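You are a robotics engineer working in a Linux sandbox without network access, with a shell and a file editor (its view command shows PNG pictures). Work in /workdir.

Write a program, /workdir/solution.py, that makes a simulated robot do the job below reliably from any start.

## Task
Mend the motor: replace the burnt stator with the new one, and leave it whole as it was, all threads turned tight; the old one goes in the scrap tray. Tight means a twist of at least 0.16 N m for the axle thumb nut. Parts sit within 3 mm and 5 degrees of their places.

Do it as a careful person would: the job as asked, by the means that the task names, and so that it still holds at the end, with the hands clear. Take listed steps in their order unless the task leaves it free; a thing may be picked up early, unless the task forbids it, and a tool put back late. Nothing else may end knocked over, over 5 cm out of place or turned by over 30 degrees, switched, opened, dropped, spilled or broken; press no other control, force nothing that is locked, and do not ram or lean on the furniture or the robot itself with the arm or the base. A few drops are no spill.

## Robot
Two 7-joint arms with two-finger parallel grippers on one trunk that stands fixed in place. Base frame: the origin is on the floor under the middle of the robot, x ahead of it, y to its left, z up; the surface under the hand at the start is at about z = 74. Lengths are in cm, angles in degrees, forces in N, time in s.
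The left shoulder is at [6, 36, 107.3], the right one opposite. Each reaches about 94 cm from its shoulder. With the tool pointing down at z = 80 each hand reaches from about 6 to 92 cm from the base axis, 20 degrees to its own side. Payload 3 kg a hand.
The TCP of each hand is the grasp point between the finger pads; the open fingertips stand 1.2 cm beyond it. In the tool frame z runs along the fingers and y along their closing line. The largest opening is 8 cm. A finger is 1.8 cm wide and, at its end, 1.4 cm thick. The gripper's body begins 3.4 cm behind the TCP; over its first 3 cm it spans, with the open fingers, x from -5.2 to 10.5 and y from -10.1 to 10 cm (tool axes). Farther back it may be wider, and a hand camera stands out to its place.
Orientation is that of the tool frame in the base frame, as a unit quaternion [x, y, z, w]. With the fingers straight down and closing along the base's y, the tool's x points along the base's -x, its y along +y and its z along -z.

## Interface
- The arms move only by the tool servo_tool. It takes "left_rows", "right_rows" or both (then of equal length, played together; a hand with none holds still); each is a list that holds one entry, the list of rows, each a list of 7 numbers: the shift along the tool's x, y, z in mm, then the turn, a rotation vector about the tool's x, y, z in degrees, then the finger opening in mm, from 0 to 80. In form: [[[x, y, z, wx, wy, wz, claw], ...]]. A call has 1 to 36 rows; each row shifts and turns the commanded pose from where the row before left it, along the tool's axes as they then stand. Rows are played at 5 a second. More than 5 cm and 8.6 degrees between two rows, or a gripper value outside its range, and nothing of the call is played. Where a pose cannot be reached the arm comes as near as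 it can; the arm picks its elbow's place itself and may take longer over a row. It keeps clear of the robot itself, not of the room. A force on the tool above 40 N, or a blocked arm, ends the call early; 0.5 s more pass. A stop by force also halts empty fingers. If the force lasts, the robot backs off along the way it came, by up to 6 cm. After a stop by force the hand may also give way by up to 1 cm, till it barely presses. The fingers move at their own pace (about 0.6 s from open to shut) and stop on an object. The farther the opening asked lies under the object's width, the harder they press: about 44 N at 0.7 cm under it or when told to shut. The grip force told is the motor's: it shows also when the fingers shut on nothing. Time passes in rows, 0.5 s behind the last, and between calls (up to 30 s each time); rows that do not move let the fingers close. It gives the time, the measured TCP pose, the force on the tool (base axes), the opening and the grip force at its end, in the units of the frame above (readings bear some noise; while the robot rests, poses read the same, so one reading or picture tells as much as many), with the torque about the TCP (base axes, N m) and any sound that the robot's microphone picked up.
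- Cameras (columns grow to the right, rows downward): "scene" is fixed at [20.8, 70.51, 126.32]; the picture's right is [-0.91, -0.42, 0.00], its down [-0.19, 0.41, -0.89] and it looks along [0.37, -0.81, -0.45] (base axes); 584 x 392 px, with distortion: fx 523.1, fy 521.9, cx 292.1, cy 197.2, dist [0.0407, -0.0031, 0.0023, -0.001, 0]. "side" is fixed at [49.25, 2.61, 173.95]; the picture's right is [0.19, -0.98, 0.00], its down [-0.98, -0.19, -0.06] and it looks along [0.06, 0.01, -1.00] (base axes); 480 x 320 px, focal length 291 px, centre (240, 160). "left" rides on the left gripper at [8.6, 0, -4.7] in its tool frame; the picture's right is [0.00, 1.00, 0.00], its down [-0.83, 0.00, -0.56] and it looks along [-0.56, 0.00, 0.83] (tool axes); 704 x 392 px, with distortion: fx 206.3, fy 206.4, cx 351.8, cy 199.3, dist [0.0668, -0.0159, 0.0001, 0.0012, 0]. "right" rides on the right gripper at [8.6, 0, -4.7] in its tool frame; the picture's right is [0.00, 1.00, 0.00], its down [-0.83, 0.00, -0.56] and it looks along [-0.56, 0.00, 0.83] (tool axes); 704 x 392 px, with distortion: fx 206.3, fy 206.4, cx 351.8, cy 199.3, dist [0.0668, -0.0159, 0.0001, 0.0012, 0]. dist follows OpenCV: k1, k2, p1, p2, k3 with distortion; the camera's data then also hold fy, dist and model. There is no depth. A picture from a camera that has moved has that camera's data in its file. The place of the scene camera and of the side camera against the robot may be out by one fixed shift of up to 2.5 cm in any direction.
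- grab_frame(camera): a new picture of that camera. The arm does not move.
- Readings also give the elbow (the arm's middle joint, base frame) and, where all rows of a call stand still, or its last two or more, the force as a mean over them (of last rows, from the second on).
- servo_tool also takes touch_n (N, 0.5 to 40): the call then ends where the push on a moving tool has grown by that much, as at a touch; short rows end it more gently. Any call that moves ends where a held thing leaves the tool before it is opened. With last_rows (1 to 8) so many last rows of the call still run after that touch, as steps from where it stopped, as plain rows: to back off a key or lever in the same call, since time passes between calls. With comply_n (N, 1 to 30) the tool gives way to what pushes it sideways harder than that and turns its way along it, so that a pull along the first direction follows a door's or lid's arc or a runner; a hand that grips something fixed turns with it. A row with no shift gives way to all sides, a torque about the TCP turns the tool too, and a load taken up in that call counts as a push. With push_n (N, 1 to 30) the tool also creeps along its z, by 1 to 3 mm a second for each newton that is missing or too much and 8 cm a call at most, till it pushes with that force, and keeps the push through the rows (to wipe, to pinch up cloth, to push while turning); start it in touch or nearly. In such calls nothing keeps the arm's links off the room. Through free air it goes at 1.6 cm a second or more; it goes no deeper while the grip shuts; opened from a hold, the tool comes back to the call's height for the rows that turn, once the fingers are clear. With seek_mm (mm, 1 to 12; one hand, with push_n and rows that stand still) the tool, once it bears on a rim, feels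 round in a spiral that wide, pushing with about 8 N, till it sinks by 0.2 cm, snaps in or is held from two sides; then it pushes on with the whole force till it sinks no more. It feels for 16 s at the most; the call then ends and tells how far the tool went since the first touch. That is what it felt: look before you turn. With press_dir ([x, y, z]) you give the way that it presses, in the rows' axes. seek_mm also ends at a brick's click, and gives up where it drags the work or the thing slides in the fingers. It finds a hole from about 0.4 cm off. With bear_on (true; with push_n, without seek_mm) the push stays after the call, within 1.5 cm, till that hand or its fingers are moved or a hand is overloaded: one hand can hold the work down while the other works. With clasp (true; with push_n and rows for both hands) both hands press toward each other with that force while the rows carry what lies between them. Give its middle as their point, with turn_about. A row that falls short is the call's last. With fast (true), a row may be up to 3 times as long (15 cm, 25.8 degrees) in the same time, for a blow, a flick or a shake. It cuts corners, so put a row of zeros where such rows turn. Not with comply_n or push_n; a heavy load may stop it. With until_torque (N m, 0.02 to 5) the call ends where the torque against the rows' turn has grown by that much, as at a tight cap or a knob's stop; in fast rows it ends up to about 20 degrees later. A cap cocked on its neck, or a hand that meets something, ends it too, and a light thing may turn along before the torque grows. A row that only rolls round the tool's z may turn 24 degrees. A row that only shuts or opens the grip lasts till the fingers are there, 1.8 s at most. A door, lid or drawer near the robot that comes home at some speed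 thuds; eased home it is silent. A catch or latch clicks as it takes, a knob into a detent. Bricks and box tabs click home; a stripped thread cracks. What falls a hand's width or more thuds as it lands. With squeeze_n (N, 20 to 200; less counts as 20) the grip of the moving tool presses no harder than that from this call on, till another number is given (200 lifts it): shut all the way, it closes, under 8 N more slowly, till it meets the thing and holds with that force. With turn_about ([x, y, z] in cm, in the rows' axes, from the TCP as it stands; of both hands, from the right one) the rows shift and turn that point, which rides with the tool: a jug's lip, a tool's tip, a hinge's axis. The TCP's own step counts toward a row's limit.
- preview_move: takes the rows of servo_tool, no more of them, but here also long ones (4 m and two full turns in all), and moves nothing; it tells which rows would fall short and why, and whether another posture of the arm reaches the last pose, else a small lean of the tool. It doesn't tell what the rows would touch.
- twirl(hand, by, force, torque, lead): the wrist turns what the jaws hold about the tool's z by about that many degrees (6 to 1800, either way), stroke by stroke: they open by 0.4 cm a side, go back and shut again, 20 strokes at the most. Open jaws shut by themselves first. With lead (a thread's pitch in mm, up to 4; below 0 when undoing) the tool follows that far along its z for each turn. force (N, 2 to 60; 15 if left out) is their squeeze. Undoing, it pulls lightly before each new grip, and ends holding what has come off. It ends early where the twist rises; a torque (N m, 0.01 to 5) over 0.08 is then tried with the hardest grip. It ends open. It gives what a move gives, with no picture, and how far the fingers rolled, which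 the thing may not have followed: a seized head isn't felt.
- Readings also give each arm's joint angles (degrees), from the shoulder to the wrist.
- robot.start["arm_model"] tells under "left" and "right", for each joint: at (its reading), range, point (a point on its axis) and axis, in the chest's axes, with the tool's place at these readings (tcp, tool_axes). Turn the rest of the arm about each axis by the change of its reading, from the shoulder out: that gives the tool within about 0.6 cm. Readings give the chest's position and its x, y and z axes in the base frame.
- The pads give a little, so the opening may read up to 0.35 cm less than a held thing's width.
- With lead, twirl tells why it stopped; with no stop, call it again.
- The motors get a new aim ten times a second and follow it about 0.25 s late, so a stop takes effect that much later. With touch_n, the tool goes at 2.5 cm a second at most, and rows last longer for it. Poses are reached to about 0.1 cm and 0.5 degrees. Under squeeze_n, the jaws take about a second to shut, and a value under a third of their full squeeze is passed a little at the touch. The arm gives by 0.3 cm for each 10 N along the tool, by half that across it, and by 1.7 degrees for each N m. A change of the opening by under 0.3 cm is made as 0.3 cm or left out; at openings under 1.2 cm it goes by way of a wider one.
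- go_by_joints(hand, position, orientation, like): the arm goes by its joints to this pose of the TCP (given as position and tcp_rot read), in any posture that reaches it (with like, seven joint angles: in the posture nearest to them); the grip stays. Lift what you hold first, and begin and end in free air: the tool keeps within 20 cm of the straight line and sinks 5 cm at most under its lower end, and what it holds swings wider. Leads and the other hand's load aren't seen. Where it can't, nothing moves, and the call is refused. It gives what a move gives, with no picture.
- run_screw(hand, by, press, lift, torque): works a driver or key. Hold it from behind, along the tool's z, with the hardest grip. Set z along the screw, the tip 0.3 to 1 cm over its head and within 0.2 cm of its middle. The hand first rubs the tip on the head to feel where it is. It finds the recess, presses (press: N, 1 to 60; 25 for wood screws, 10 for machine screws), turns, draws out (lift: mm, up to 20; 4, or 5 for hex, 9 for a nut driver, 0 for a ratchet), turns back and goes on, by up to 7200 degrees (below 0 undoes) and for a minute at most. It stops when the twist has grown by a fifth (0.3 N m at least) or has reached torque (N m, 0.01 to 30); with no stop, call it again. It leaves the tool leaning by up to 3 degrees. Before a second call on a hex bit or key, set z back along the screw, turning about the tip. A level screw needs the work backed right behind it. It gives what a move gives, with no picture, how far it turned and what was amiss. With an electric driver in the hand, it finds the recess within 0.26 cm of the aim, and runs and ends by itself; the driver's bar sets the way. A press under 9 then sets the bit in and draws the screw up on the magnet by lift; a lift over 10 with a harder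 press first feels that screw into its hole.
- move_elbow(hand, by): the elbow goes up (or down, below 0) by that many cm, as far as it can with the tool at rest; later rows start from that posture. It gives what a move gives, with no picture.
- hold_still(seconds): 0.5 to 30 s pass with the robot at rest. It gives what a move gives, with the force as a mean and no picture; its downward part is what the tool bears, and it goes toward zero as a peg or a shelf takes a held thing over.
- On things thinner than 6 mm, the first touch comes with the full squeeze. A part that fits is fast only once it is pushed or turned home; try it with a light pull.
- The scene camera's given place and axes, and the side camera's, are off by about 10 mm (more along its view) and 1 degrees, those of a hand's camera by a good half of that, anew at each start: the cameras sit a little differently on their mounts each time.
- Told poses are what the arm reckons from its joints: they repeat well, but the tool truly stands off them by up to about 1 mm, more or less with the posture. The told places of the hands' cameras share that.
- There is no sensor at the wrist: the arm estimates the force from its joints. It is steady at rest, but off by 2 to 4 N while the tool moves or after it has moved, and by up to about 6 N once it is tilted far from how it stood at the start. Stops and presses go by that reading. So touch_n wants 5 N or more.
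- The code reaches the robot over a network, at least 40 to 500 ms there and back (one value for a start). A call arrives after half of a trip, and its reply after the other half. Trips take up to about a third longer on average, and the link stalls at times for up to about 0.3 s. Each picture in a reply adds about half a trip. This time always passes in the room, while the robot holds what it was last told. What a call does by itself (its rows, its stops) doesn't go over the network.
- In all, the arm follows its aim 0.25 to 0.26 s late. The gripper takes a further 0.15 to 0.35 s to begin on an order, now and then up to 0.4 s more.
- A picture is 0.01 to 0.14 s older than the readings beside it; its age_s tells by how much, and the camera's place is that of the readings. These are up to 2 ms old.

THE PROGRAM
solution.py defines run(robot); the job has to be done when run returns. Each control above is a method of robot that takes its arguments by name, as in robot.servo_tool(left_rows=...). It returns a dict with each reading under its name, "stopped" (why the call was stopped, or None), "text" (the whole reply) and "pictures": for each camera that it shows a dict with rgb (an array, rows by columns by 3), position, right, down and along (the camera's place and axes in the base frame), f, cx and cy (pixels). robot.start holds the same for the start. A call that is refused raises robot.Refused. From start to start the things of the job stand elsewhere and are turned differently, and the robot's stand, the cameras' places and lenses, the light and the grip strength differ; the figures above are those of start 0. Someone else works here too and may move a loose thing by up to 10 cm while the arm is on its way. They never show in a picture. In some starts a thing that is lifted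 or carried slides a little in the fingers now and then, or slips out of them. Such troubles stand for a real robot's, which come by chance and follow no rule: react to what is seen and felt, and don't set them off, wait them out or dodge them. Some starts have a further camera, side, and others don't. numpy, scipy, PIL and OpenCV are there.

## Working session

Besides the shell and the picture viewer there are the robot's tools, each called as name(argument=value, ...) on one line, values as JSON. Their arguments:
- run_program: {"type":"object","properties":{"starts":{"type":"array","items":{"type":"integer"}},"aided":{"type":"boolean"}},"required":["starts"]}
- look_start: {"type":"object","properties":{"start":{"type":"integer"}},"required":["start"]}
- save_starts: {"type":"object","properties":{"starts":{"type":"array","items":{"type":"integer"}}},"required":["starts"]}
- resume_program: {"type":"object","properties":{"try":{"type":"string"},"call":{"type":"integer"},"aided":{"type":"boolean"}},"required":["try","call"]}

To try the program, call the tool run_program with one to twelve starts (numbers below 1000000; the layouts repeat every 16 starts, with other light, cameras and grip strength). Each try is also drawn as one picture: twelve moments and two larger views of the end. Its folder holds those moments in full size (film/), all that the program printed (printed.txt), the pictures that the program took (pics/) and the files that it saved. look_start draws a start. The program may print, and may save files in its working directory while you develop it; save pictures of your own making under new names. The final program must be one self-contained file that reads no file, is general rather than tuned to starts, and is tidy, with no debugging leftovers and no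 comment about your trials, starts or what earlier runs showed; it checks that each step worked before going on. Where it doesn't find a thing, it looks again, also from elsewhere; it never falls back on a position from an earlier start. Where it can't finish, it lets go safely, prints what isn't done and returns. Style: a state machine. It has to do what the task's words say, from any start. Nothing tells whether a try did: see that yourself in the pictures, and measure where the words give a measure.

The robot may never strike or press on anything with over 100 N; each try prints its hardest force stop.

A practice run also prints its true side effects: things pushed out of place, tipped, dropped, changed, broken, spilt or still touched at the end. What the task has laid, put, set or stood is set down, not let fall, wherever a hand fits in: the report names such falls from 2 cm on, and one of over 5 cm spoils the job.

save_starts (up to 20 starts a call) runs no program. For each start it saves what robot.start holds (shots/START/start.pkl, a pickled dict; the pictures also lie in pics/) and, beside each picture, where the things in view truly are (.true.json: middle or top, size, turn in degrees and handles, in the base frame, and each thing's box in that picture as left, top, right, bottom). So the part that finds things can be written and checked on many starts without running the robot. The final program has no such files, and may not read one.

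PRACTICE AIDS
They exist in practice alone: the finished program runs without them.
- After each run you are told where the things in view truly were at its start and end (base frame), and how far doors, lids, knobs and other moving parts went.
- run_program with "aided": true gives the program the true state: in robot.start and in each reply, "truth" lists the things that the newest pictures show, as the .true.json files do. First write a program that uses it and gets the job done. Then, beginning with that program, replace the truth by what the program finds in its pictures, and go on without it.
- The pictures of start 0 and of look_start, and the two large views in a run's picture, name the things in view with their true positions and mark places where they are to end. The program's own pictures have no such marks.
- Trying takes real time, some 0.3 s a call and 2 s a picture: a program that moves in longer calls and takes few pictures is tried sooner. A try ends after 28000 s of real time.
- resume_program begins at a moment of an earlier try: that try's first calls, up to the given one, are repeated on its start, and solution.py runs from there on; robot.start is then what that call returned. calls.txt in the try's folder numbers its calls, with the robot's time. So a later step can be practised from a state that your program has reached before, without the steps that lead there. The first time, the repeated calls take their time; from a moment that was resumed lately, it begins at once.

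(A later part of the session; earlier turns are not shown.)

run_program(starts=[0], aided=true)

```text
start 0: the program ran to its end; ended at 253 s after 24 calls; force stops 0; side effects: lm nut is still touched; picture: runs/003_start0/film.png
truly, at the start (base frame, cm): new stator middle [47.9, -11.1, 74.7], turned 106.0 degrees; brass collar middle [65.5, -1.0, 81.5], turned -90.0 degrees; motor bell middle [65.5, -1.0, 79.9], turned -90.0 degrees; axle thumb nut middle [65.5, -1.0, 82.6], turned -90.0 degrees; burnt stator middle [65.5, -1.0, 79.5], turned -90.0 degrees; scrap tray top [67.0, 23.0, 74.4], turned -90.0 degrees; scrap tray middle [67.0, 23.0, 75.5], turned -90.0 degrees
truly, at the end (base frame, cm): new stator middle [47.9, -11.1, 74.7], turned 106.0 degrees; brass collar middle [65.5, -1.0, 81.5], turned -90.0 degrees; motor bell middle [65.5, -1.0, 79.9], turned -90.0 degrees; axle thumb nut middle [65.5, -1.1, 83.9], turned 154.0 degrees; burnt stator middle [65.5, -1.0, 79.5], turned -90.0 degrees; scrap tray top [67.0, 23.0, 74.4], turned -90.0 degrees; scrap tray middle [67.0, 23.0, 75.5], turned -90.0 degrees; leaflet middle [91.5, 8.4, 87.3], turned -74.0 degrees
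0] stop None ['fingers rolled: -360.0', 'strokes: 3']
      new stator [47.9, -11.1, 74.7] 106.0 0 [74.0, 75.4]
      brass collar [65.5, -1.0, 81.5] -90.0 0 [81.0, 81.9]
      motor bell [65.5, -1.0, 79.9] -90.0 0 [78.7, 81.0]
      axle thumb nut [65.5, -1.0, 83.0] -91.0 0 [82.3, 83.6]
      burnt stator [65.5, -1.0, 79.5] -90.0 0 [78.8, 80.2]
twirl t 161.6 p [65.53, -1.02, 84.03] rv [ -1.08  -2.33 179.29] F [2.0, 1.3, 2.0] M [-0.13, 0.16, -0.21] gap 4.22 gf 0.0 J [1.9, 46.9, 33.7, 93.2, -31.4, 48.3, -131.4] stop None ['fingers rolled: -360.0', 'strokes: 3']
      new stator [47.9, -11.1, 74.7] 106.0 0 [74.0, 75.4]
      brass collar [65.5, -1.0, 81.5] -90.0 0 [81.0, 81.9]
      motor bell [65.5, -1.0, 79.9] -90.0 0 [78.7, 81.0]
      axle thumb nut [65.5, -1.0, 83.1] -92.0 0 [82.4, 83.7]
      burnt stator [65.5, -1.0, 79.5] -90.0 0 [78.8, 80.2]
twirl t 196.8 p [65.53, -1.04, 84.18] rv [ -1.61  -2.33 179.4 ] F [1.3, 0.5, 0.2] M [0.0, 0.16, -0.02] gap 4.22 gf 0.1 J [2.0, 46.5, 33.5, 93.5, -31.4, 47.9, -131.3] stop None ['fingers rolled: -360.0', 'strokes: 3']
      new stator [47.9, -11.1, 74.7] 106.0 0 [74.0, 75.4]
      brass collar [65.5, -1.0, 81.5] -90.0 0 [81.0, 81.9]
      motor bell [65.5, -1.0, 79.9] -90.0 0 [78.7, 81.0]
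      axle thumb nut [65.5, -1.0, 83.2] -94.0 0 [82.6, 83.9]
      burnt stator [65.5, -1.0, 79.5] -90.0 0 [78.8, 80.2]
twirl t 232.1 p [65.51, -1.03, 84.41] rv [ -2.15  -2.51 179.4 ] F [0.3, -0.5, 1.3] M [0.12, -0.12, -0.13] gap 4.2 gf 0.0 J [2.0, 46.1, 33.5, 93.9, -31.4, 47.6, -131.3] stop None ['fingers rolled: -360.0', 'strokes: 3']
      new stator [47.9, -11.1, 74.7] 106.0 0 [74.0, 75.4]
      brass collar [65.5, -1.0, 81.5] -90.0 0 [81.0, 81.9]
      motor bell [65.5, -1.0, 79.9] -90.0 0 [78.7, 81.0]
      axle thumb nut [65.5, -1.0, 83.3] -96.0 0 [82.7, 84.0]
      burnt stator [65.5, -1.0, 79.5] -90.0 0 [78.8, 80.2]
twirl t 251.8 p [65.53, -1.08, 85.05] rv [   2.29    1.21 -110.44] F [1.7, 0.3, 1.1] M [-0.14, 0.14, -0.14] gap 2.72 gf 26.1 J [-6.7, 51.0, 45.1, 92.9, -42.0, 52.4, -196.3] stop it has come off its thread and is still held ['fingers rolled: -250.0', 'strokes: 2', 'stopped: it has come off its thread and is still held']
      new stator [47.9, -11.1, 74.7] 106.0 0 [74.0, 75.4]
      brass collar [65.5, -1.0, 81.5] -90.0 0 [81.0, 81.9]
      motor bell [65.5, -1.0, 79.9] -90.0 0 [78.7, 81.0]
      axle thumb nut [65.5, -1.1, 83.9] 154.0 4 [83.2, 84.7]
      burnt stator [65.5, -1.0, 79.5] -90.0 0 [78.8, 80.2]
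```

```bash
cd /workdir; cat $(ls -d runs/* | tail -1)/printed.txt | sed 's/"right joints allow[^"]*"//' | cut -c1-600
```

```text
 t 3.4 p [54.93, -21.97, 80.0] rv [0. 0. 0.] F [0.5, -0.6, 0.6] M [-0.04, 0.08, -0.14] gap 2.96 gf 0.0 J [13.0, 23.1, 2.6, 134.8, -2.7, 22.2, 17.9] stop None []
 t 4.9 p [55.01, -22.03, 76.02] rv [0. 0. 0.] F [0.3, 1.6, 0.8] M [-0.23, -0.11, 0.0] gap 2.96 gf 0.1 J [13.4, 29.4, 2.0, 133.0, -3.2, 17.7, 18.2] stop None []
touch t 7.9 p [55.02, -22.0, 75.26] rv [0. 0. 0.] F [-0.5, -1.2, 1.2] M [0.23, 0.13, -0.02] gap 2.96 gf 0.1 J [13.5, 30.6, 1.9, 132.6, -3.3, 16.9, 18.3] stop stopped in row 10 (right hand): the force on the tool changed by as much as was asked; the commanded pose now lies on the row's line, as far along as the tool got [, "stopped in row 10 (right hand): the force on the tool changed by as much as was asked; the commanded pose now lies on the row's line, as far along as the tool got"]
hold t 9.4 p [55.03, -21.99, 75.26] rv [0. 0. 0.] F [-0.5, -1.5, 1.4] M [0.26, 0.13, -0.02] gap 2.96 gf 0.1 J [13.5, 30.6, 1.9, 132.6, -3.3, 16.9, 18.3] stop None []
 t 11.6 p [54.97, -22.01, 90.05] rv [0. 0. 0.] F [0.9, 1.4, 0.9] M [-0.13, 0.15, -0.22] gap 4.46 gf 0.1 J [12.2, 9.0, 3.7, 135.5, -0.9, 35.5, 16.6] stop None []
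 t 14.4 p [65.55, -0.91, 89.9] rv [0.   0.11 0.  ] F [1.6, -0.2, 0.7] M [-0.11, 0.18, -0.06] gap 4.46 gf 0.0 J [24.8, 36.0, 6.7, 92.7, -5.0, 51.7, 33.3] stop None []
 t 16.6 p [65.55, -1.09, 83.24] rv [0.   0.11 0.  ] F [-0.1, 0.5, 1.5] M [-0.1, 0.0, -0.23] gap 4.46 gf 0.0 J [25.2, 42.2, 6.1, 93.0, -5.7, 45.1, 33.7] stop None []
 t 17.9 p [65.5, -0.99, 83.25] rv [0. 0. 0.] F [0.6, 0.9, 2.3] M [-0.04, 0.13, -0.23] gap 4.46 gf 0.1 J [25.2, 42.2, 6.1, 93.0, -5.7, 45.2, 33.7] stop None []
grip t 20.9 p [65.5, -1.0, 83.25] rv [0.   0.11 0.  ] F [0.7, 0.6, 2.2] M [-0.03, 0.14, -0.23] gap 2.72 gf 29.6 J [25.2, 42.2, 6.1, 93.0, -5.7, 45.2, 33.7] stop None []
      new stator [47.9, -11.1, 74.7] 106.0 0 [74.0, 75.4]
      brass collar [65.5, -1.0, 81.5] -90.0 0 [81.0, 81.9]
      motor bell [65.5, -1.0, 79.9] -90.0 0 [78.7, 81.0]
      axle thumb nut [65.5, -1.0, 82.6] -90.0 0 [81.9, 83.2]
      burnt stator [65.5, -1.0, 79.5] -90.0 0 [78.8, 80.2]
twirl t 54.4 p [65.47, -1.02, 83.41] rv [ -0.72  -0.36 179.2 ] F [1.2, 1.2, 1.1] M [0.02, -0.05, -0.16] gap 4.22 gf 0.0 J [0.9, 48.7, 35.6, 92.1, -34.7, 50.0, -129.3] stop None ['fingers rolled: -360.0', 'strokes: 4']
      new stator [47.9, -11.1, 74.7] 106.0 0 [74.0, 75.4]
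      brass collar [65.5, -1.0, 81.5] -90.0 0 [81.0, 81.9]
      motor bell [65.5, -1.0, 79.9] -90.0 0 [78.7, 81.0]
      axle thumb nut [65.5, -1.0, 82.7] -91.0 0 [82.1, 83.4]
      burnt stator [65.5, -1.0, 79.5] -90.0 0 [78.8, 80.2]
twirl t 90.3 p [65.51, -1.03, 83.63] rv [ -0.9   -1.61 179.19] F [0.8, 1.0, 2.5] M [-0.01, 0.21, -0.07] gap 4.22 gf 0.0 J [1.6, 47.8, 34.4, 92.6, -32.7, 49.0, -130.5] stop None ['fingers rolled: -360.0', 'strokes: 3']
      new stator [47.9, -11.1, 74.7] 106.0 0 [74.0, 75.4]
      brass collar [65.5, -1.0, 81.5] -90.0 0 [81.0, 81.9]
      motor bell [65.5, -1.0, 79.9] -90.0 0 [78.7, 81.0]
      axle thumb nut [65.5, -1.0, 82.8] -91.0 0 [82.2, 83.5]
      burnt stator [65.5, -1.0, 79.5] -90.0 0 [78.8, 80.2]
twirl t 126.1 p [65.5, -1.01, 83.79] rv [ -1.08  -1.79 179.3 ] F [1.4, -0.1, 1.0] M [-0.01, 0.17, -0.18] gap 4.22 gf 0.1 J [2.0, 47.3, 33.8, 92.9, -32.0, 48.6, -131.0] stop None ['fingers rolled: -360.0', 'strokes: 3']
      new stator [47.9, -11.1, 74.7] 106.0 0 [74.0, 75.4]
      brass collar [65.5, -1.0, 81.5] -90.0 0 [81.0, 81.9]
      motor bell [65.5, -1.0, 79.9] -90.0 0 [78.7, 81.0]
      axle thumb nut [65.5, -1.0, 83.0] -91.0 0 [82.3, 83.6]
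      burnt stator [65.5, -1.0, 79.5] -90.0 0 [78.8, 80.2]
twirl t 161.6 p [65.53, -1.02, 84.03] rv [ -1.08  -2.33 179.29] F [2.0, 1.3, 2.0] M [-0.13, 0.16, -0.21] gap 4.22 gf 0.0 J [1.9, 46.9, 33.7, 93.2, -31.4, 48.3, -131.4] stop None ['fingers rolled: -360.0', 'strokes: 3']
      new stator [47.9, -11.1, 74.7] 106.0 0 [74.0, 75.4]
      brass collar [65.5, -1.0, 81.5] -90.0 0 [81.0, 81.9]
      motor bell [65.5, -1.0, 79.9] -90.0 0 [78.7, 81.0]
      axle thumb nut [65.5, -1.0, 83.1] -92.0 0 [82.4, 83.7]
      burnt stator [65.5, -1.0, 79.5] -90.0 0 [78.8, 80.2]
twirl t 196.8 p [65.53, -1.04, 84.18] rv [ -1.61  -2.33 179.4 ] F [1.3, 0.5, 0.2] M [0.0, 0.16, -0.02] gap 4.22 gf 0.1 J [2.0, 46.5, 33.5, 93.5, -31.4, 47.9, -131.3] stop None ['fingers rolled: -360.0', 'strokes: 3']
      new stator [47.9, -11.1, 74.7] 106.0 0 [74.0, 75.4]
      brass collar [65.5, -1.0, 81.5] -90.0 0 [81.0, 81.9]
      motor bell [65.5, -1.0, 79.9] -90.0 0 [78.7, 81.0]
      axle thumb nut [65.5, -1.0, 83.2] -94.0 0 [82.6, 83.9]
      burnt stator [65.5, -1.0, 79.5] -90.0 0 [78.8, 80.2]
twirl t 232.1 p [65.51, -1.03, 84.41] rv [ -2.15  -2.51 179.4 ] F [0.3, -0.5, 1.3] M [0.12, -0.12, -0.13] gap 4.2 gf 0.0 J [2.0, 46.1, 33.5, 93.9, -31.4, 47.6, -131.3] stop None ['fingers rolled: -360.0', 'strokes: 3']
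      new stator [47.9, -11.1, 74.7] 106.0 0 [74.0, 75.4]
      brass collar [65.5, -1.0, 81.5] -90.0 0 [81.0, 81.9]
      motor bell [65.5, -1.0, 79.9] -90.0 0 [78.7, 81.0]
      axle thumb nut [65.5, -1.0, 83.3] -96.0 0 [82.7, 84.0]
      burnt stator [65.5, -1.0, 79.5] -90.0 0 [78.8, 80.2]
twirl t 251.8 p [65.53, -1.08, 85.05] rv [   2.29    1.21 -110.44] F [1.7, 0.3, 1.1] M [-0.14, 0.14, -0.14] gap 2.72 gf 26.1 J [-6.7, 51.0, 45.1, 92.9, -42.0, 52.4, -196.3] stop it has come off its thread and is still held ['fingers rolled: -250.0', 'strokes: 2', 'stopped: it has come off its thread and is still held']
      new stator [47.9, -11.1, 74.7] 106.0 0 [74.0, 75.4]
      brass collar [65.5, -1.0, 81.5] -90.0 0 [81.0, 81.9]
      motor bell [65.5, -1.0, 79.9] -90.0 0 [78.7, 81.0]
      axle thumb nut [65.5, -1.1, 83.9] 154.0 4 [83.2, 84.7]
      burnt stator [65.5, -1.0, 79.5] -90.0 0 [78.8, 80.2]
```

```bash
cd /workdir; ls -l --time-style=full-iso solution.py runs/003_start0 | head -30; cat runs/003_start0/calls.txt | tail -5
```

```text
-rw-r--r-- 1 agent agent 3166 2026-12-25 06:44:25.165555832 +0000 solution.py

runs/003_start0:
total 9976
-rw-r--r-- 1 agent agent     466 1970-01-01 00:00:00.000000000 +0000 calls.txt
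drwxr-xr-x 2 agent agent    4096 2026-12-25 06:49:23.750580339 +0000 film
-rw-r--r-- 1 agent agent 1254382 1970-01-01 00:00:00.000000000 +0000 film.png
-rw-r--r-- 1 agent agent  829694 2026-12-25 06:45:06.097455765 +0000 n0.pkl
-rw-r--r-- 1 agent agent  289426 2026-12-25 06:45:06.126591909 +0000 n0.png
-rw-r--r-- 1 agent agent  829694 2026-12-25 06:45:39.547686245 +0000 n1.pkl
-rw-r--r-- 1 agent agent  274752 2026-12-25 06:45:39.558590407 +0000 n1.png
-rw-r--r-- 1 agent agent  829694 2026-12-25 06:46:16.327204333 +0000 n2.pkl
-rw-r--r-- 1 agent agent  279630 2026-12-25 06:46:16.338588755 +0000 n2.png
-rw-r--r-- 1 agent agent  829694 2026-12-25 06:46:48.790622468 +0000 n3.pkl
-rw-r--r-- 1 agent agent  274690 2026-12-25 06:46:48.802587298 +0000 n3.png
-rw-r--r-- 1 agent agent  829694 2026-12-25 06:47:25.239330106 +0000 n4.pkl
-rw-r--r-- 1 agent agent  279078 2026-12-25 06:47:25.250585661 +0000 n4.png
-rw-r--r-- 1 agent agent  829694 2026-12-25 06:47:57.400253454 +0000 n5.pkl
-rw-r--r-- 1 agent agent  277325 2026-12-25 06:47:57.414584216 +0000 n5.png
-rw-r--r-- 1 agent agent  829694 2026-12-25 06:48:34.827583049 +0000 n6.pkl
-rw-r--r-- 1 agent agent  280858 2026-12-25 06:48:34.850582535 +0000 n6.png
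-rw-r--r-- 1 agent agent  829694 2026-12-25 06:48:59.174672474 +0000 n7.pkl
-rw-r--r-- 1 agent agent  306085 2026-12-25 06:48:59.190581442 +0000 n7.png
drwxr-xr-x 2 agent agent    4096 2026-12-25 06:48:59.154059415 +0000 pics
-rw-r--r-- 1 agent agent    6308 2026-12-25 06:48:59.190581442 +0000 printed.txt
-rw-r--r-- 1 agent agent    3166 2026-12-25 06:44:48.717865011 +0000 solution.py
20 197.3 s grab_frame
21 232.1 s twirl
22 232.6 s grab_frame
23 251.8 s twirl
24 252.3 s grab_frame
```

View /workdir/runs/003_start0/film.png

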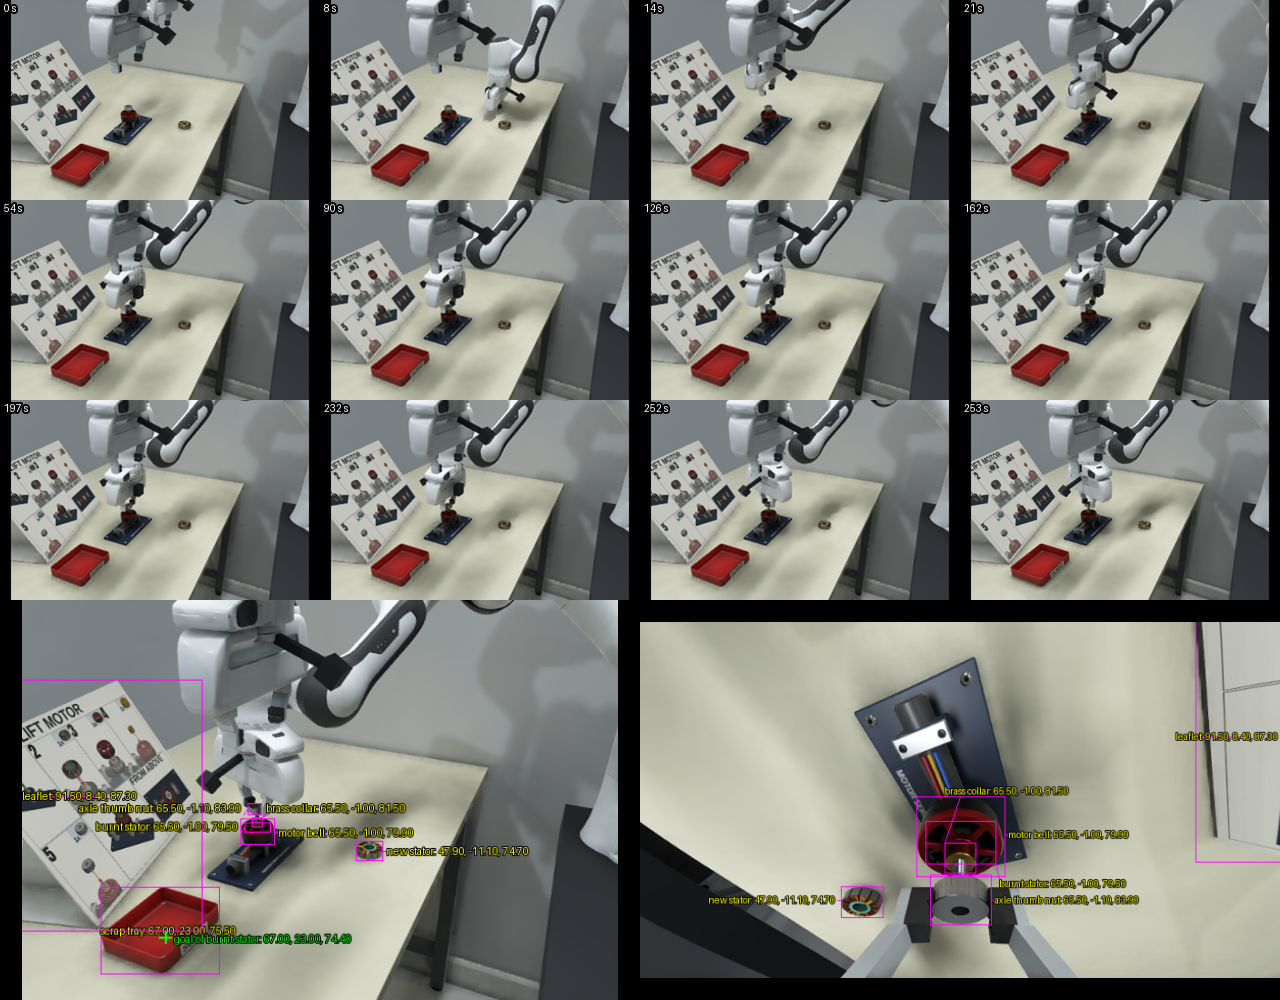

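```bash
cd /workdir; cat > dev/lib1.py <<'EOF'
import numpy as np, cv2, pickle, time
from scipy.spatial.transform import Rotation as Rot
DOWN = Rot.from_quat([0,1,0,0])
def yawrot(yaw, pitch=0):
    return Rot.from_euler('z', yaw, degrees=True)*Rot.from_euler('y', pitch, degrees=True)*DOWN
def truth(r):
    return {o['name']:o for o in r.get('truth',[])}
def pt(r, names=None):
    for o in r.get('truth',[]):
        if 'centre' in o and o['name'] not in('leaflet','scrap tray') and (names is None or any(n in o['name'] for n in names)): print('     ',o['name'],o['centre'],o['yaw'],o['tilt'],o['foot_top_z'])
class Arm:
    def __init__(s, robot, hand, claw=None):
        s.r=robot; s.h=hand; s.last=robot.start; s.claw=s.last[hand+'_finger_gap']*10 if claw is None else claw
        s.sync()
    def sync(s): s.cp=s.p; s.cR=s.R
    @property
    def p(s): return np.array(s.last[s.h+'_position'])
    @property
    def R(s): return Rot.from_quat(s.last[s.h+'_tcp_rot'])
    def show(s, tag=''):
        l=s.last; h=s.h; M=s.R.as_matrix()
        print(tag, 't',l['time'],'p',l[h+'_position'],'e',np.round(s.p-s.cp,2),'yaw %.1f'%np.degrees(np.arctan2(-M[1,0],-M[0,0])),'tilt',np.round(np.degrees(M[:2,2]),2),'F',l[h+'_wrist_force'],'M',l[h+'_moment'],'gap',l[h+'_finger_gap'],l[h+'_grasp_force'],'J7',l[h+'_joint angles'][6],l['stopped'] or '', [x for x in l['text'].split('\n') if not x.startswith(('left_','right_','time','chest','right joints','left joints','stopped'))] or '')
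    def servo(s, rows, **k):
        s.last=s.r.servo_tool(**{s.h+'_rows':[[list(map(float,r)) for r in rows]]}, **k); s.claw=rows[-1][6]
        for r in rows:
            s.cp=s.cp+s.cR.apply(r[:3])/10; s.cR=s.cR*Rot.from_rotvec(r[3:6],degrees=True)
        if s.last['stopped'] or 'push_n' in k or 'comply_n' in k: s.sync()
        return s.last
    def rows(s,p0,R0,p,R,claw,step):
        rv=(R0.inv()*R).as_rotvec()
        n=int(max(1,np.ceil(np.linalg.norm(p-p0)/step-1e-6),np.ceil(np.degrees(np.linalg.norm(rv))/8)))
        rows=[]; Rc=R0
        for i in range(n):
            rows.append([*(Rc.inv().apply((p-p0)/n)*10),*np.degrees(rv/n),claw]); Rc=Rc*Rot.from_rotvec(rv/n)
        return rows
    def move(s, p=None, R=None, claw=None, step=3.5, tail=0, **k):
        p=s.cp if p is None else np.array(p,float); R=s.cR if R is None else R
        claw=s.claw if claw is None else claw
        rows=s.rows(s.cp,s.cR,p,R,claw,step)+[[0,0,0,0,0,0,claw]]*tail
        for i in range(0,len(rows),36):
            s.servo(rows[i:i+36],**k)
            if s.last['stopped']: break
        return s.last
    def grip(s,claw,**k): return s.servo([[0,0,0,0,0,0,claw]],**k)
    def snap(s, name, cam=None):
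        r=s.r.grab_frame(camera=cam or s.h)
        pic=r['pictures'][cam or s.h]
        pickle.dump(dict(pic=pic,p=s.p,q=s.R.as_quat(),gap=s.last[s.h+'_finger_gap'],truth=r.get('truth')),open(name+'.pkl','wb'))
        cv2.imwrite(name+'.png',pic['rgb'][:,:,::-1])
        return r
EOF
cat > dev/e3.py <<'EOF'
def run(robot):
    a=Arm(robot,'right')
    T=truth(robot.start)
    m=np.array(T['axle thumb nut']['centre']); st=np.array(T['new stator']['centre'])
    x,y=m[:2]
    D=yawrot(0)
    a.move([x,y,90],yawrot(-70),claw=38); a.show()
    z=83.2
    a.move([x,y,z],step=1.5); a.show()
    for i in range(18):
        dz=1.25/2
        a.servo([[0,0,0,0,0,0,20]]+[[0,0,-dz/8,0,0,-22.5,20]]*8); a.show('turn%d'%i)
        if i>=12 or i==3:
            a.servo([[0,0,-2,0,0,0,20]]); a.show('   pull'); pt(a.snap('n%d'%i),['nut'])
            if abs(a.p[2]-a.cp[2])<0.07 and a.last['right_wrist_force'][2]>-2 and i>=14: break
            a.servo([[0,0,2,0,0,0,20]])
        a.servo([[0,0,0,0,0,0,36]]+[[0,0,0,0,0,22.5,36]]*8)
    a.move([x,y,88]); a.move(R=D); a.show('up'); pt(a.snap('nut_held'),['nut'])
    def put(px,py,zc,op):
        a.move([px,py,88]); a.move([px,py,zc+0.6]); a.show('pre')
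        a.move([px,py,zc-0.3],step=0.1,touch_n=5); a.show('touch')
        a.grip(op); a.move([px,py,88]); 
    put(56,-22,75.3,45); pt(a.snap('nut_table'),['nut'])
    a.move([x,y,88]); pt(a.snap('collar_on'),['collar'])
    a.move([x,y,82.35],claw=35,step=2); a.show(); pt(a.snap('collar_on2'),['collar']); a.grip(10); a.show('grip')
    a.move([x,y,83],step=0.2); a.show('lift')
    a.move([x,y,85],step=0.5); a.show('lift'); pt(a.snap('collar_held'),['collar'])
    a.move([x,y,88])
    put(62,-22,75.35,35); pt(a.snap('collar_table'),['collar'])
    a.move([x,y,88],claw=75); pt(a.snap('bell_on'),['bell'])
    a.move([x,y,80.4],step=2); a.show(); pt(a.snap('bell_on2'),['bell']); a.grip(45); a.show('grip')
    for k in range(6):
        a.move([x,y,80.4+0.3*(k+1)],step=0.1); a.show('lift')
    a.move([x,y,86],step=0.5); a.show('lift'); pt(a.snap('bell_held'),['bell','burnt'])
    a.move([x,y,88])
    put(62,-32,75.7,75); pt(a.snap('bell_table'),['bell'])
    a.move([x,y,88],claw=70); pt(a.snap('st_on'),['burnt'])
    a.move([x,y,80.15],step=2); a.show(); pt(a.snap('st_on2'),['burnt']); a.grip(35); a.show('grip')
    for k in range(4):
        a.move([x,y,80.15+0.3*(k+1)],step=0.1); a.show('lift')
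    a.move([x,y,86],step=0.5); a.show('lift'); pt(a.snap('st_held'),['burnt'])
    a.move([x,y,88])
    put(67,23,75.75,60); pt(a.snap('st_tray'),['burnt'])
    a.move([x,y,88],claw=80); a.snap('axle1')
    a.move([x,y,81]); a.snap('axle2')
    a.move([x,y,88]); a.move([x+7,y,87]); a.snap('axle3')
    a.move([st[0],st[1],88]); a.snap('new1')
    a.move([st[0]+7,st[1],79]); a.snap('new2')
    a.move([st[0],st[1],78]); a.snap('new3')
    a.move([st[0],st[1],88]); a.show('end')
EOF
cat dev/lib1.py dev/e3.py > solution.py
```

```text
(no output)
```

run_program(starts=[0], aided=true)

```text
start 0: the program ran to its end; ended at 260 s after 135 calls; force stops 7, the hardest at 50 N; side effects: none; picture: runs/004_start0/film.png
truly, at the start (base frame, cm): new stator middle [47.9, -11.1, 74.7], turned 106.0 degrees; brass collar middle [65.5, -1.0, 81.5], turned -90.0 degrees; motor bell middle [65.5, -1.0, 79.9], turned -90.0 degrees; axle thumb nut middle [65.5, -1.0, 82.6], turned -90.0 degrees; burnt stator middle [65.5, -1.0, 79.5], turned -90.0 degrees; scrap tray top [67.0, 23.0, 74.4], turned -90.0 degrees; scrap tray middle [67.0, 23.0, 75.5], turned -90.0 degrees
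truly, at the end (base frame, cm): new stator middle [47.9, -11.1, 74.7], turned 106.0 degrees; brass collar middle [62.0, -31.9, 76.7], turned -90.0 degrees; motor bell middle [62.0, -31.9, 75.1], turned -90.0 degrees; axle thumb nut middle [62.0, -22.0, 74.6], turned -94.0 degrees; burnt stator middle [66.0, 10.8, 75.1], turned -90.0 degrees; scrap tray top [67.0, 23.0, 74.4], turned -90.0 degrees; scrap tray middle [67.0, 23.0, 75.5], turned -90.0 degrees
J7 11.9  
touch t 208.7 p [61.99, -31.95, 76.0] e [0. 0. 0.] yaw -0.0 tilt [0. 0.] F [0.5, 1.1, 1.7] M [-0.03, 0.18, 0.02] gap 5.7 44.1 J7 12.1 stopped in row 9 (right hand): the force on the tool changed by as much as was asked; the commanded pose now lies on the row's line, as far along as the tool got 
      motor bell [62.0, -31.9, 75.1] -90.0 0 [74.0, 76.3]
      burnt stator [65.5, -1.0, 79.5] -90.0 0 [78.8, 80.2]
 t 218.2 p [65.5, -0.94, 80.2] e [0.   0.06 0.05] yaw -0.1 tilt [-0.11  0.  ] F [-0.5, -0.1, 0.7] M [0.14, -0.03, 0.02] gap 7.0 0.0 J7 38.0  
      burnt stator [65.5, -1.0, 79.5] -90.0 0 [78.8, 80.2]
grip t 220.5 p [65.49, -0.98, 80.2] e [-0.01  0.02  0.05] yaw -0.1 tilt [-0.11  0.  ] F [-0.5, -0.3, 0.2] M [0.11, 0.02, -0.04] gap 4.62 43.7 J7 38.1  
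lift t 222.2 p [65.51, -0.97, 80.46] e [0.01 0.03 0.01] yaw -0.1 tilt [0. 0.] F [0.4, -0.8, 0.5] M [0.01, 0.18, -0.03] gap 4.62 43.1 J7 38.0  
lift t 223.7 p [65.51, -0.99, 80.75] e [0.01 0.01 0.  ] yaw -0.1 tilt [-0.11  0.  ] F [0.3, 0.3, 0.2] M [-0.01, 0.11, -0.22] gap 4.62 43.6 J7 38.0  
lift t 225.3 p [65.51, -0.97, 81.02] e [ 0.01  0.03 -0.03] yaw -0.1 tilt [-0.11  0.  ] F [1.2, 1.2, -0.3] M [-0.17, 0.04, -0.31] gap 4.62 44.3 J7 37.9  
lift t 226.9 p [65.5, -0.99, 81.38] e [0.   0.01 0.03] yaw -0.1 tilt [0. 0.] F [2.0, 0.6, 0.3] M [0.03, 0.2, -0.28] gap 4.62 44.2 J7 37.9  
lift t 229.9 p [65.48, -1.01, 86.02] e [-0.02 -0.01  0.02] yaw -0.1 tilt [-0.11  0.  ] F [0.8, -0.2, -0.4] M [-0.16, 0.1, -0.04] gap 4.62 44.7 J7 37.2  
      burnt stator [65.5, -1.0, 85.4] -90.0 0 [84.7, 86.1]
pre t 237.1 p [66.1, 10.46, 78.98] e [0. 0. 0.] yaw -0.1 tilt [-0.11 -0.23] F [1.3, 0.5, 2.4] M [-0.22, 0.21, -0.03] gap 4.62 44.2 J7 62.4 stopped in row 4 (right hand): the force on the tool passed its limit at 40 N (the readings are from after the stop); the commanded pose is now the measured one ['stops so far: 1, the hardest at 40 N']
touch t 238.7 p [66.08, 10.56, 78.99] e [0. 0. 0.] yaw -0.1 tilt [0. 0.] F [1.3, 0.8, 0.6] M [-0.18, 0.09, -0.09] gap 4.62 43.8 J7 62.3 stopped in row 3 (right hand): the force on the tool changed by as much as was asked; the commanded pose now lies on the row's line, as far along as the tool got ['stops so far: 1, the hardest at 40 N']
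      burnt stator [66.0, 10.8, 75.1] -90.0 10 [74.0, 76.2]
end t 259.7 p [47.77, -11.31, 88.15] e [-0.13 -0.21  0.15] yaw 5.3 tilt [0.69 7.13] F [0.6, 0.5, 2.2] M [-0.04, 0.08, -0.2] gap 8.0 0.1 J7 70.0  ['stops so far: 7, the hardest at 50 N']
```

```bash
cd /workdir; cat $(ls -d runs/* | tail -1)/printed.txt | cut -c1-260
```

```text
 t 2.6 p [65.52, -0.93, 90.04] e [0.02 0.07 0.04] yaw -70.3 tilt [-0.16 -0.03] F [0.2, -0.4, 1.2] M [-0.24, -0.18, -0.03] gap 3.76 0.0 J7 100.9  
 t 4.6 p [65.51, -0.95, 83.25] e [0.01 0.05 0.05] yaw -70.0 tilt [-0.09  0.07] F [1.3, 0.3, 0.9] M [-0.14, 0.04, -0.16] gap 3.76 0.0 J7 100.5  
turn0 t 7.9 p [65.54, -1.02, 83.32] e [ 0.04 -0.02  0.06] yaw 110.2 tilt [-0.07 -0.09] F [3.1, -3.0, 0.8] M [0.01, 0.23, -0.15] gap 2.54 34.4 J7 -61.9  
turn1 t 14.1 p [65.54, -1.03, 83.39] e [ 0.04 -0.03  0.06] yaw 110.3 tilt [ 0.12 -0.22] F [1.2, -2.8, 1.7] M [-0.09, 0.0, -0.09] gap 2.54 35.0 J7 -62.5  
turn2 t 20.3 p [65.53, -1.02, 83.48] e [ 0.03 -0.02  0.09] yaw 110.3 tilt [ 0.03 -0.16] F [1.2, -2.4, 0.4] M [-0.35, 0.0, -0.06] gap 2.54 34.7 J7 -62.6  
turn3 t 26.4 p [65.52, -1.03, 83.57] e [ 0.02 -0.03  0.12] yaw 110.4 tilt [ 0.19 -0.13] F [3.6, -2.8, 0.8] M [-0.13, 0.3, -0.12] gap 2.52 33.8 J7 -62.5  
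   pull t 27.6 p [65.52, -1.03, 83.57] e [ 0.02 -0.03 -0.08] yaw 110.4 tilt [ 0.09 -0.07] F [5.7, -2.1, -3.6] M [-0.08, 0.34, -0.14] gap 2.52 34.5 J7 -62.6  
      axle thumb nut [65.5, -1.0, 82.8] -91.0 0 [82.2, 83.5]
turn4 t 35.9 p [65.52, -1.05, 83.64] e [ 0.02 -0.05  0.13] yaw 110.4 tilt [ 0.03 -0.16] F [1.7, -4.0, 1.0] M [-0.04, 0.11, -0.2] gap 2.52 34.3 J7 -62.6  
turn5 t 42.4 p [65.52, -1.05, 83.7] e [ 0.02 -0.05  0.12] yaw 110.4 tilt [ 0.12 -0.22] F [2.1, -3.5, 0.1] M [-0.07, 0.03, -0.05] gap 2.52 34.2 J7 -62.5  
turn6 t 48.7 p [65.54, -1.04, 83.8] e [ 0.04 -0.04  0.16] yaw 110.2 tilt [-0.07 -0.09] F [0.8, -1.6, 0.5] M [-0.12, 0.09, -0.11] gap 2.52 34.4 J7 -62.3  
turn7 t 55.2 p [65.53, -1.02, 83.85] e [ 0.03 -0.02  0.15] yaw 110.2 tilt [-0.09  0.07] F [1.5, -2.3, 2.0] M [-0.09, 0.14, 0.01] gap 2.52 34.4 J7 -62.2  
turn8 t 61.9 p [65.54, -1.05, 83.97] e [ 0.04 -0.05  0.21] yaw 110.4 tilt [ 0. -0.] F [1.1, -3.5, 0.8] M [-0.31, -0.12, -0.14] gap 2.52 34.4 J7 -62.1  
turn9 t 68.2 p [65.53, -1.03, 84.01] e [ 0.03 -0.03  0.18] yaw 110.5 tilt [ 0.03 -0.16] F [2.8, -2.8, 0.3] M [-0.02, 0.13, 0.05] gap 2.52 34.8 J7 -62.1  
turn10 t 74.4 p [65.52, -1.06, 84.13] e [ 0.02 -0.06  0.24] yaw 110.4 tilt [ 0.09 -0.07] F [1.2, -1.3, 1.3] M [-0.19, -0.06, -0.09] gap 2.52 35.0 J7 -62.1  
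turn11 t 80.5 p [65.54, -1.05, 84.16] e [ 0.04 -0.05  0.21] yaw 110.2 tilt [ 0.03 -0.16] F [0.7, -0.9, 0.9] M [-0.05, -0.06, -0.04] gap 2.52 34.7 J7 -62.0  
turn12 t 86.7 p [65.52, -1.0, 84.26] e [0.02 0.   0.25] yaw 110.0 tilt [-0.16 -0.03] F [0.9, -0.8, 0.7] M [-0.41, 0.1, -0.11] gap 2.54 30.5 J7 -61.9  
   pull t 87.8 p [65.46, -0.9, 84.5] e [-0.04  0.1   0.29] yaw 110.1 tilt [ 0. -0.] F [1.3, -1.1, 1.1] M [-0.12, 0.0, -0.29] gap 2.54 30.6 J7 -62.0  
      axle thumb nut [65.4, -0.9, 83.6] 88.0 0 [83.0, 84.3]
turn13 t 96.1 p [65.51, -0.98, 84.36] e [0.01 0.02 0.28] yaw 110.0 tilt [-0.03  0.16] F [1.8, 1.6, 1.1] M [-0.36, 0.18, -0.12] gap 2.52 34.5 J7 -61.9  
   pull t 97.2 p [65.49, -0.97, 84.58] e [-0.01  0.03  0.3 ] yaw 109.7 tilt [-0.03  0.16] F [1.0, -0.4, 1.1] M [-0.01, 0.11, -0.13] gap 2.52 34.1 J7 -61.8  
      axle thumb nut [65.5, -1.0, 83.6] -92.0 0 [83.0, 84.3]
turn14 t 105.3 p [65.53, -1.0, 84.4] e [0.03 0.   0.26] yaw 110.4 tilt [ 0.19 -0.13] F [1.8, -1.3, 0.9] M [-0.02, -0.03, -0.22] gap 2.52 30.5 J7 -61.9  
   pull t 106.5 p [65.46, -0.93, 84.62] e [-0.04  0.07  0.28] yaw 110.0 tilt [ 0.09 -0.07] F [0.7, -0.5, 1.6] M [-0.08, -0.05, -0.02] gap 2.52 29.9 J7 -61.6  
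      axle thumb nut [65.4, -0.9, 83.6] 88.0 0 [82.9, 84.3]
turn15 t 114.8 p [65.5, -0.99, 84.52] e [0.   0.01 0.32] yaw 110.0 tilt [ 0.19 -0.13] F [-0.8, 1.3, 1.6] M [-0.22, -0.05, -0.13] gap 2.52 34.5 J7 -61.8  
   pull t 115.9 p [65.5, -1.01, 84.7] e [ 0.   -0.01  0.3 ] yaw 109.8 tilt [ 0.19 -0.13] F [0.6, 0.3, 1.2] M [0.0, 0.19, -0.35] gap 2.52 33.8 J7 -61.7  
      axle thumb nut [65.5, -1.0, 83.6] -91.0 0 [82.9, 84.2]
turn16 t 124.1 p [65.51, -1.0, 84.58] e [0.01 0.   0.32] yaw 110.0 tilt [0.16 0.03] F [1.8, -0.2, 1.5] M [-0.08, 0.14, -0.13] gap 2.52 30.3 J7 -62.0  
   pull t 125.3 p [65.51, -0.99, 84.75] e [0.01 0.01 0.29] yaw 110.0 tilt [0.16 0.03] F [2.1, 0.5, 1.6] M [-0.03, 0.2, -0.22] gap 2.52 30.4 J7 -62.0  
      axle thumb nut [65.5, -1.0, 83.5] 88.0 0 [82.9, 84.2]
turn17 t 133.5 p [65.53, -1.02, 84.64] e [ 0.03 -0.02  0.31] yaw 110.1 tilt [-0.06  0.32] F [1.6, -1.0, 3.2] M [-0.07, 0.17, -0.16] gap 2.52 30.0 J7 -62.2  
   pull t 134.7 p [65.49, -0.95, 84.88] e [-0.01  0.05  0.35] yaw 110.1 tilt [0.16 0.03] F [1.2, -1.2, 1.6] M [0.11, -0.05, -0.18] gap 2.52 29.1 J7 -62.1  
      axle thumb nut [65.5, -0.9, 83.6] -92.0 0 [82.9, 84.2]
up t 144.2 p [65.52, -1.02, 88.31] e [ 0.02 -0.02  0.31] yaw 0.0 tilt [-0.11  0.23] F [0.5, 0.1, 2.5] M [0.03, 0.06, -0.16] gap 3.62 0.0 J7 36.4  
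      axle thumb nut [65.5, -1.0, 83.3] -92.0 0 [82.7, 84.0]
pre t 149.3 p [55.95, -21.94, 76.19] e [-0.05  0.06  0.29] yaw -0.1 tilt [0.   0.23] F [1.8, -1.2, 1.5] M [0.08, 0.07, 0.0] gap 3.62 0.0 J7 24.8  
touch t 152.0 p [55.97, -22.0, 75.34] e [-0.03  0.    0.34] yaw -0.1 tilt [0.   0.23] F [-0.1, 0.5, 0.6] M [0.01, -0.03, -0.07] gap 3.62 0.1 J7 25.0  
      axle thumb nut [65.5, -1.0, 83.3] -92.0 0 [82.7, 84.0]
      brass collar [65.5, -1.0, 81.5] -90.0 0 [81.0, 81.9]
 t 160.7 p [65.49, -0.92, 82.67] e [-0.01  0.08  0.32] yaw -0.1 tilt [0.   0.23] F [0.8, -1.1, 1.1] M [0.21, 0.08, 0.02] gap 3.52 0.1 J7 37.7  
      brass collar [65.5, -1.0, 81.5] -90.0 0 [81.0, 81.9]
grip t 163.0 p [65.48, -0.97, 82.66] e [-0.02  0.03  0.31] yaw -0.1 tilt [0.   0.23] F [0.5, -1.4, 0.4] M [0.27, 0.13, -0.11] gap 2.72 44.1 J7 37.7  
lift t 164.8 p [65.45, -0.94, 83.38] e [-0.05  0.06  0.38] yaw -0.1 tilt [0.   0.23] F [0.5, -1.1, 0.8] M [-0.1, 0.0, -0.19] gap 2.72 43.3 J7 37.5  
lift t 166.6 p [65.47, -0.95, 85.37] e [-0.03  0.05  0.37] yaw -0.1 tilt [0.   0.23] F [0.4, 1.4, 1.3] M [-0.04, -0.03, -0.14] gap 2.72 44.7 J7 37.3  
      brass collar [65.5, -1.0, 81.5] -90.0 0 [81.0, 81.9]
pre t 172.8 p [62.03, -21.89, 76.29] e [0.03 0.11 0.34] yaw -0.0 tilt [0.11 0.11] F [-1.2, 0.5, 2.3] M [-0.15, -0.36, -0.11] gap 2.72 43.9 J7 22.5  
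touch t 175.6 p [61.97, -21.94, 75.39] e [-0.03  0.06  0.34] yaw -0.0 tilt [0.   0.11] F [0.9, -0.1, 0.8] M [0.07, 0.21, 0.07] gap 2.72 43.9 J7 22.6  
      brass collar [65.5, -1.0, 81.5] -90.0 0 [81.0, 81.9]
      motor bell [65.5, -1.0, 79.9] -90.0 0 [78.7, 81.0]
 t 184.9 p [65.48, -0.94, 80.69] e [-0.02  0.06  0.29] yaw -0.0 tilt [-0.11  0.  ] F [3.3, 0.2, 0.8] M [0.0, 0.4, -0.02] gap 7.5 0.2 J7 38.6  
      motor bell [65.5, -1.0, 79.9] -90.0 0 [78.7, 81.0]
grip t 187.4 p [65.48, -1.02, 80.72] e [-0.02 -0.02  0.32] yaw -0.1 tilt [-0.11  0.  ] F [1.9, -1.7, 0.6] M [-0.3, 0.33, -0.06] gap 5.7 43.8 J7 38.6  
lift t 189.0 p [65.48, -1.02, 80.72] e [-0.02 -0.02  0.02] yaw -0.1 tilt [-0.11  0.  ] F [4.2, 1.5, -6.6] M [-0.29, 0.31, -0.08] gap 5.7 44.1 J7 38.6  
lift t 190.6 p [65.5, -0.98, 81.38] e [0.   0.02 0.38] yaw -0.1 tilt [0.   0.11] F [0.9, 0.1, -1.2] M [0.17, 0.01, -0.09] gap 5.7 43.5 J7 38.4  ['heard: pop']
lift t 192.1 p [65.48, -1.0, 81.63] e [-0.02  0.    0.33] yaw -0.1 tilt [0.   0.11] F [1.2, -0.2, -1.2] M [0.18, -0.13, -0.14] gap 5.7 44.1 J7 38.4  
lift t 193.7 p [65.47, -0.98, 81.89] e [-0.03  0.02  0.29] yaw -0.1 tilt [0.   0.11] F [0.0, 0.5, -0.4] M [-0.1, -0.04, -0.28] gap 5.7 44.2 J7 38.4  
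lift t 195.3 p [65.48, -0.98, 82.25] e [-0.02  0.02  0.35] yaw -0.0 tilt [0.   0.11] F [1.9, 0.4, 0.1] M [-0.04, 0.18, -0.14] gap 5.7 43.6 J7 38.3  
lift t 196.8 p [65.47, -0.97, 82.52] e [-0.03  0.03  0.32] yaw -0.0 tilt [0.   0.11] F [1.6, 0.9, -0.3] M [-0.06, 0.14, -0.34] gap 5.7 44.1 J7 38.3  
lift t 199.4 p [65.47, -0.99, 86.41] e [-0.03  0.01  0.41] yaw -0.0 tilt [0.   0.11] F [1.8, 0.7, -1.3] M [-0.06, 0.01, -0.19] gap 5.7 43.6 J7 37.7  
      motor bell [65.5, -1.0, 85.5] -90.0 0 [84.4, 86.7]
      burnt stator [65.5, -1.0, 79.5] -90.0 0 [78.8, 80.2]
pre t 205.8 p [62.0, -31.91, 76.69] e [0.   0.09 0.39] yaw -0.0 tilt [0. 0.] F [-0.8, 0.4, -1.2] M [0.05, 0.02, -0.13] gap 5.7 44.1 J7 11.9  
touch t 208.7 p [61.99, -31.95, 76.0] e [0. 0. 0.] yaw -0.0 tilt [0. 0.] F [0.5, 1.1, 1.7] M [-0.03, 0.18, 0.02] gap 5.7 44.1 J7 12.1 stopped in row 9 (right hand): the force on the tool changed by as much as was asked; the commanded pose now lies on the row's
      motor bell [62.0, -31.9, 75.1] -90.0 0 [74.0, 76.3]
      burnt stator [65.5, -1.0, 79.5] -90.0 0 [78.8, 80.2]
 t 218.2 p [65.5, -0.94, 80.2] e [0.   0.06 0.05] yaw -0.1 tilt [-0.11  0.  ] F [-0.5, -0.1, 0.7] M [0.14, -0.03, 0.02] gap 7.0 0.0 J7 38.0  
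      burnt stator [65.5, -1.0, 79.5] -90.0 0 [78.8, 80.2]
grip t 220.5 p [65.49, -0.98, 80.2] e [-0.01  0.02  0.05] yaw -0.1 tilt [-0.11  0.  ] F [-0.5, -0.3, 0.2] M [0.11, 0.02, -0.04] gap 4.62 43.7 J7 38.1  
lift t 222.2 p [65.51, -0.97, 80.46] e [0.01 0.03 0.01] yaw -0.1 tilt [0. 0.] F [0.4, -0.8, 0.5] M [0.01, 0.18, -0.03] gap 4.62 43.1 J7 38.0  
lift t 223.7 p [65.51, -0.99, 80.75] e [0.01 0.01 0.  ] yaw -0.1 tilt [-0.11  0.  ] F [0.3, 0.3, 0.2] M [-0.01, 0.11, -0.22] gap 4.62 43.6 J7 38.0  
lift t 225.3 p [65.51, -0.97, 81.02] e [ 0.01  0.03 -0.03] yaw -0.1 tilt [-0.11  0.  ] F [1.2, 1.2, -0.3] M [-0.17, 0.04, -0.31] gap 4.62 44.3 J7 37.9  
lift t 226.9 p [65.5, -0.99, 81.38] e [0.   0.01 0.03] yaw -0.1 tilt [0. 0.] F [2.0, 0.6, 0.3] M [0.03, 0.2, -0.28] gap 4.62 44.2 J7 37.9  
lift t 229.9 p [65.48, -1.01, 86.02] e [-0.02 -0.01  0.02] yaw -0.1 tilt [-0.11  0.  ] F [0.8, -0.2, -0.4] M [-0.16, 0.1, -0.04] gap 4.62 44.7 J7 37.2  
      burnt stator [65.5, -1.0, 85.4] -90.0 0 [84.7, 86.1]
pre t 237.1 p [66.1, 10.46, 78.98] e [0. 0. 0.] yaw -0.1 tilt [-0.11 -0.23] F [1.3, 0.5, 2.4] M [-0.22, 0.21, -0.03] gap 4.62 44.2 J7 62.4 stopped in row 4 (right hand): the force on the tool passed its limit at 40 N (the readings are from after the stop); the
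touch t 238.7 p [66.08, 10.56, 78.99] e [0. 0. 0.] yaw -0.1 tilt [0. 0.] F [1.3, 0.8, 0.6] M [-0.18, 0.09, -0.09] gap 4.62 43.8 J7 62.3 stopped in row 3 (right hand): the force on the tool changed by as much as was asked; the commanded pose now lies on the row
      burnt stator [66.0, 10.8, 75.1] -90.0 10 [74.0, 76.2]
end t 259.7 p [47.77, -11.31, 88.15] e [-0.13 -0.21  0.15] yaw 5.3 tilt [0.69 7.13] F [0.6, 0.5, 2.2] M [-0.04, 0.08, -0.2] gap 8.0 0.1 J7 70.0  ['stops so far: 7, the hardest at 50 N']
```

```bash
cd /workdir/runs/004_start0; python3 -c "
import cv2,numpy as np
def c(n,x=232,y=182,w=240,h=210,k=2):
    im=cv2.imread(n+'.png')
    im=cv2.resize(im[y:y+h,x:x+w],None,fx=k,fy=k,interpolation=cv2.INTER_CUBIC); cv2.putText(im,n,(5,20),0,0.7,(255,0,0),2); return im
N=['n12','collar_on','collar_held','bell_on','bell_on2','bell_held','st_on','st_on2','st_held','bell_table','collar_table','st_tray']
ims=[c(n,y=150 if n in('collar_on','bell_on','st_on','bell_table','collar_table','st_tray') else 182) for n in N]
cv2.imwrite('../../tmp/a.png',np.vstack([np.hstack(ims[i:i+4]) for i in (0,4,8)]))
"; sed -n 112,135p calls.txt
```

```text
112 226.9 s servo_tool
113 229.9 s servo_tool
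114 230.3 s grab_frame
115 231.8 s servo_tool
116 235.2 s servo_tool
117 237.1 s servo_tool
118 238.7 s servo_tool
119 240.1 s servo_tool
120 241.4 s servo_tool
121 241.9 s grab_frame
122 244.2 s servo_tool
123 244.7 s grab_frame
124 246.5 s servo_tool
125 247.0 s grab_frame
126 248.6 s servo_tool
127 250.0 s servo_tool
128 250.5 s grab_frame
129 252.1 s servo_tool
130 252.7 s grab_frame
131 254.3 s servo_tool
132 254.8 s grab_frame
133 257.4 s servo_tool
134 257.8 s grab_frame
135 259.7 s servo_tool
```

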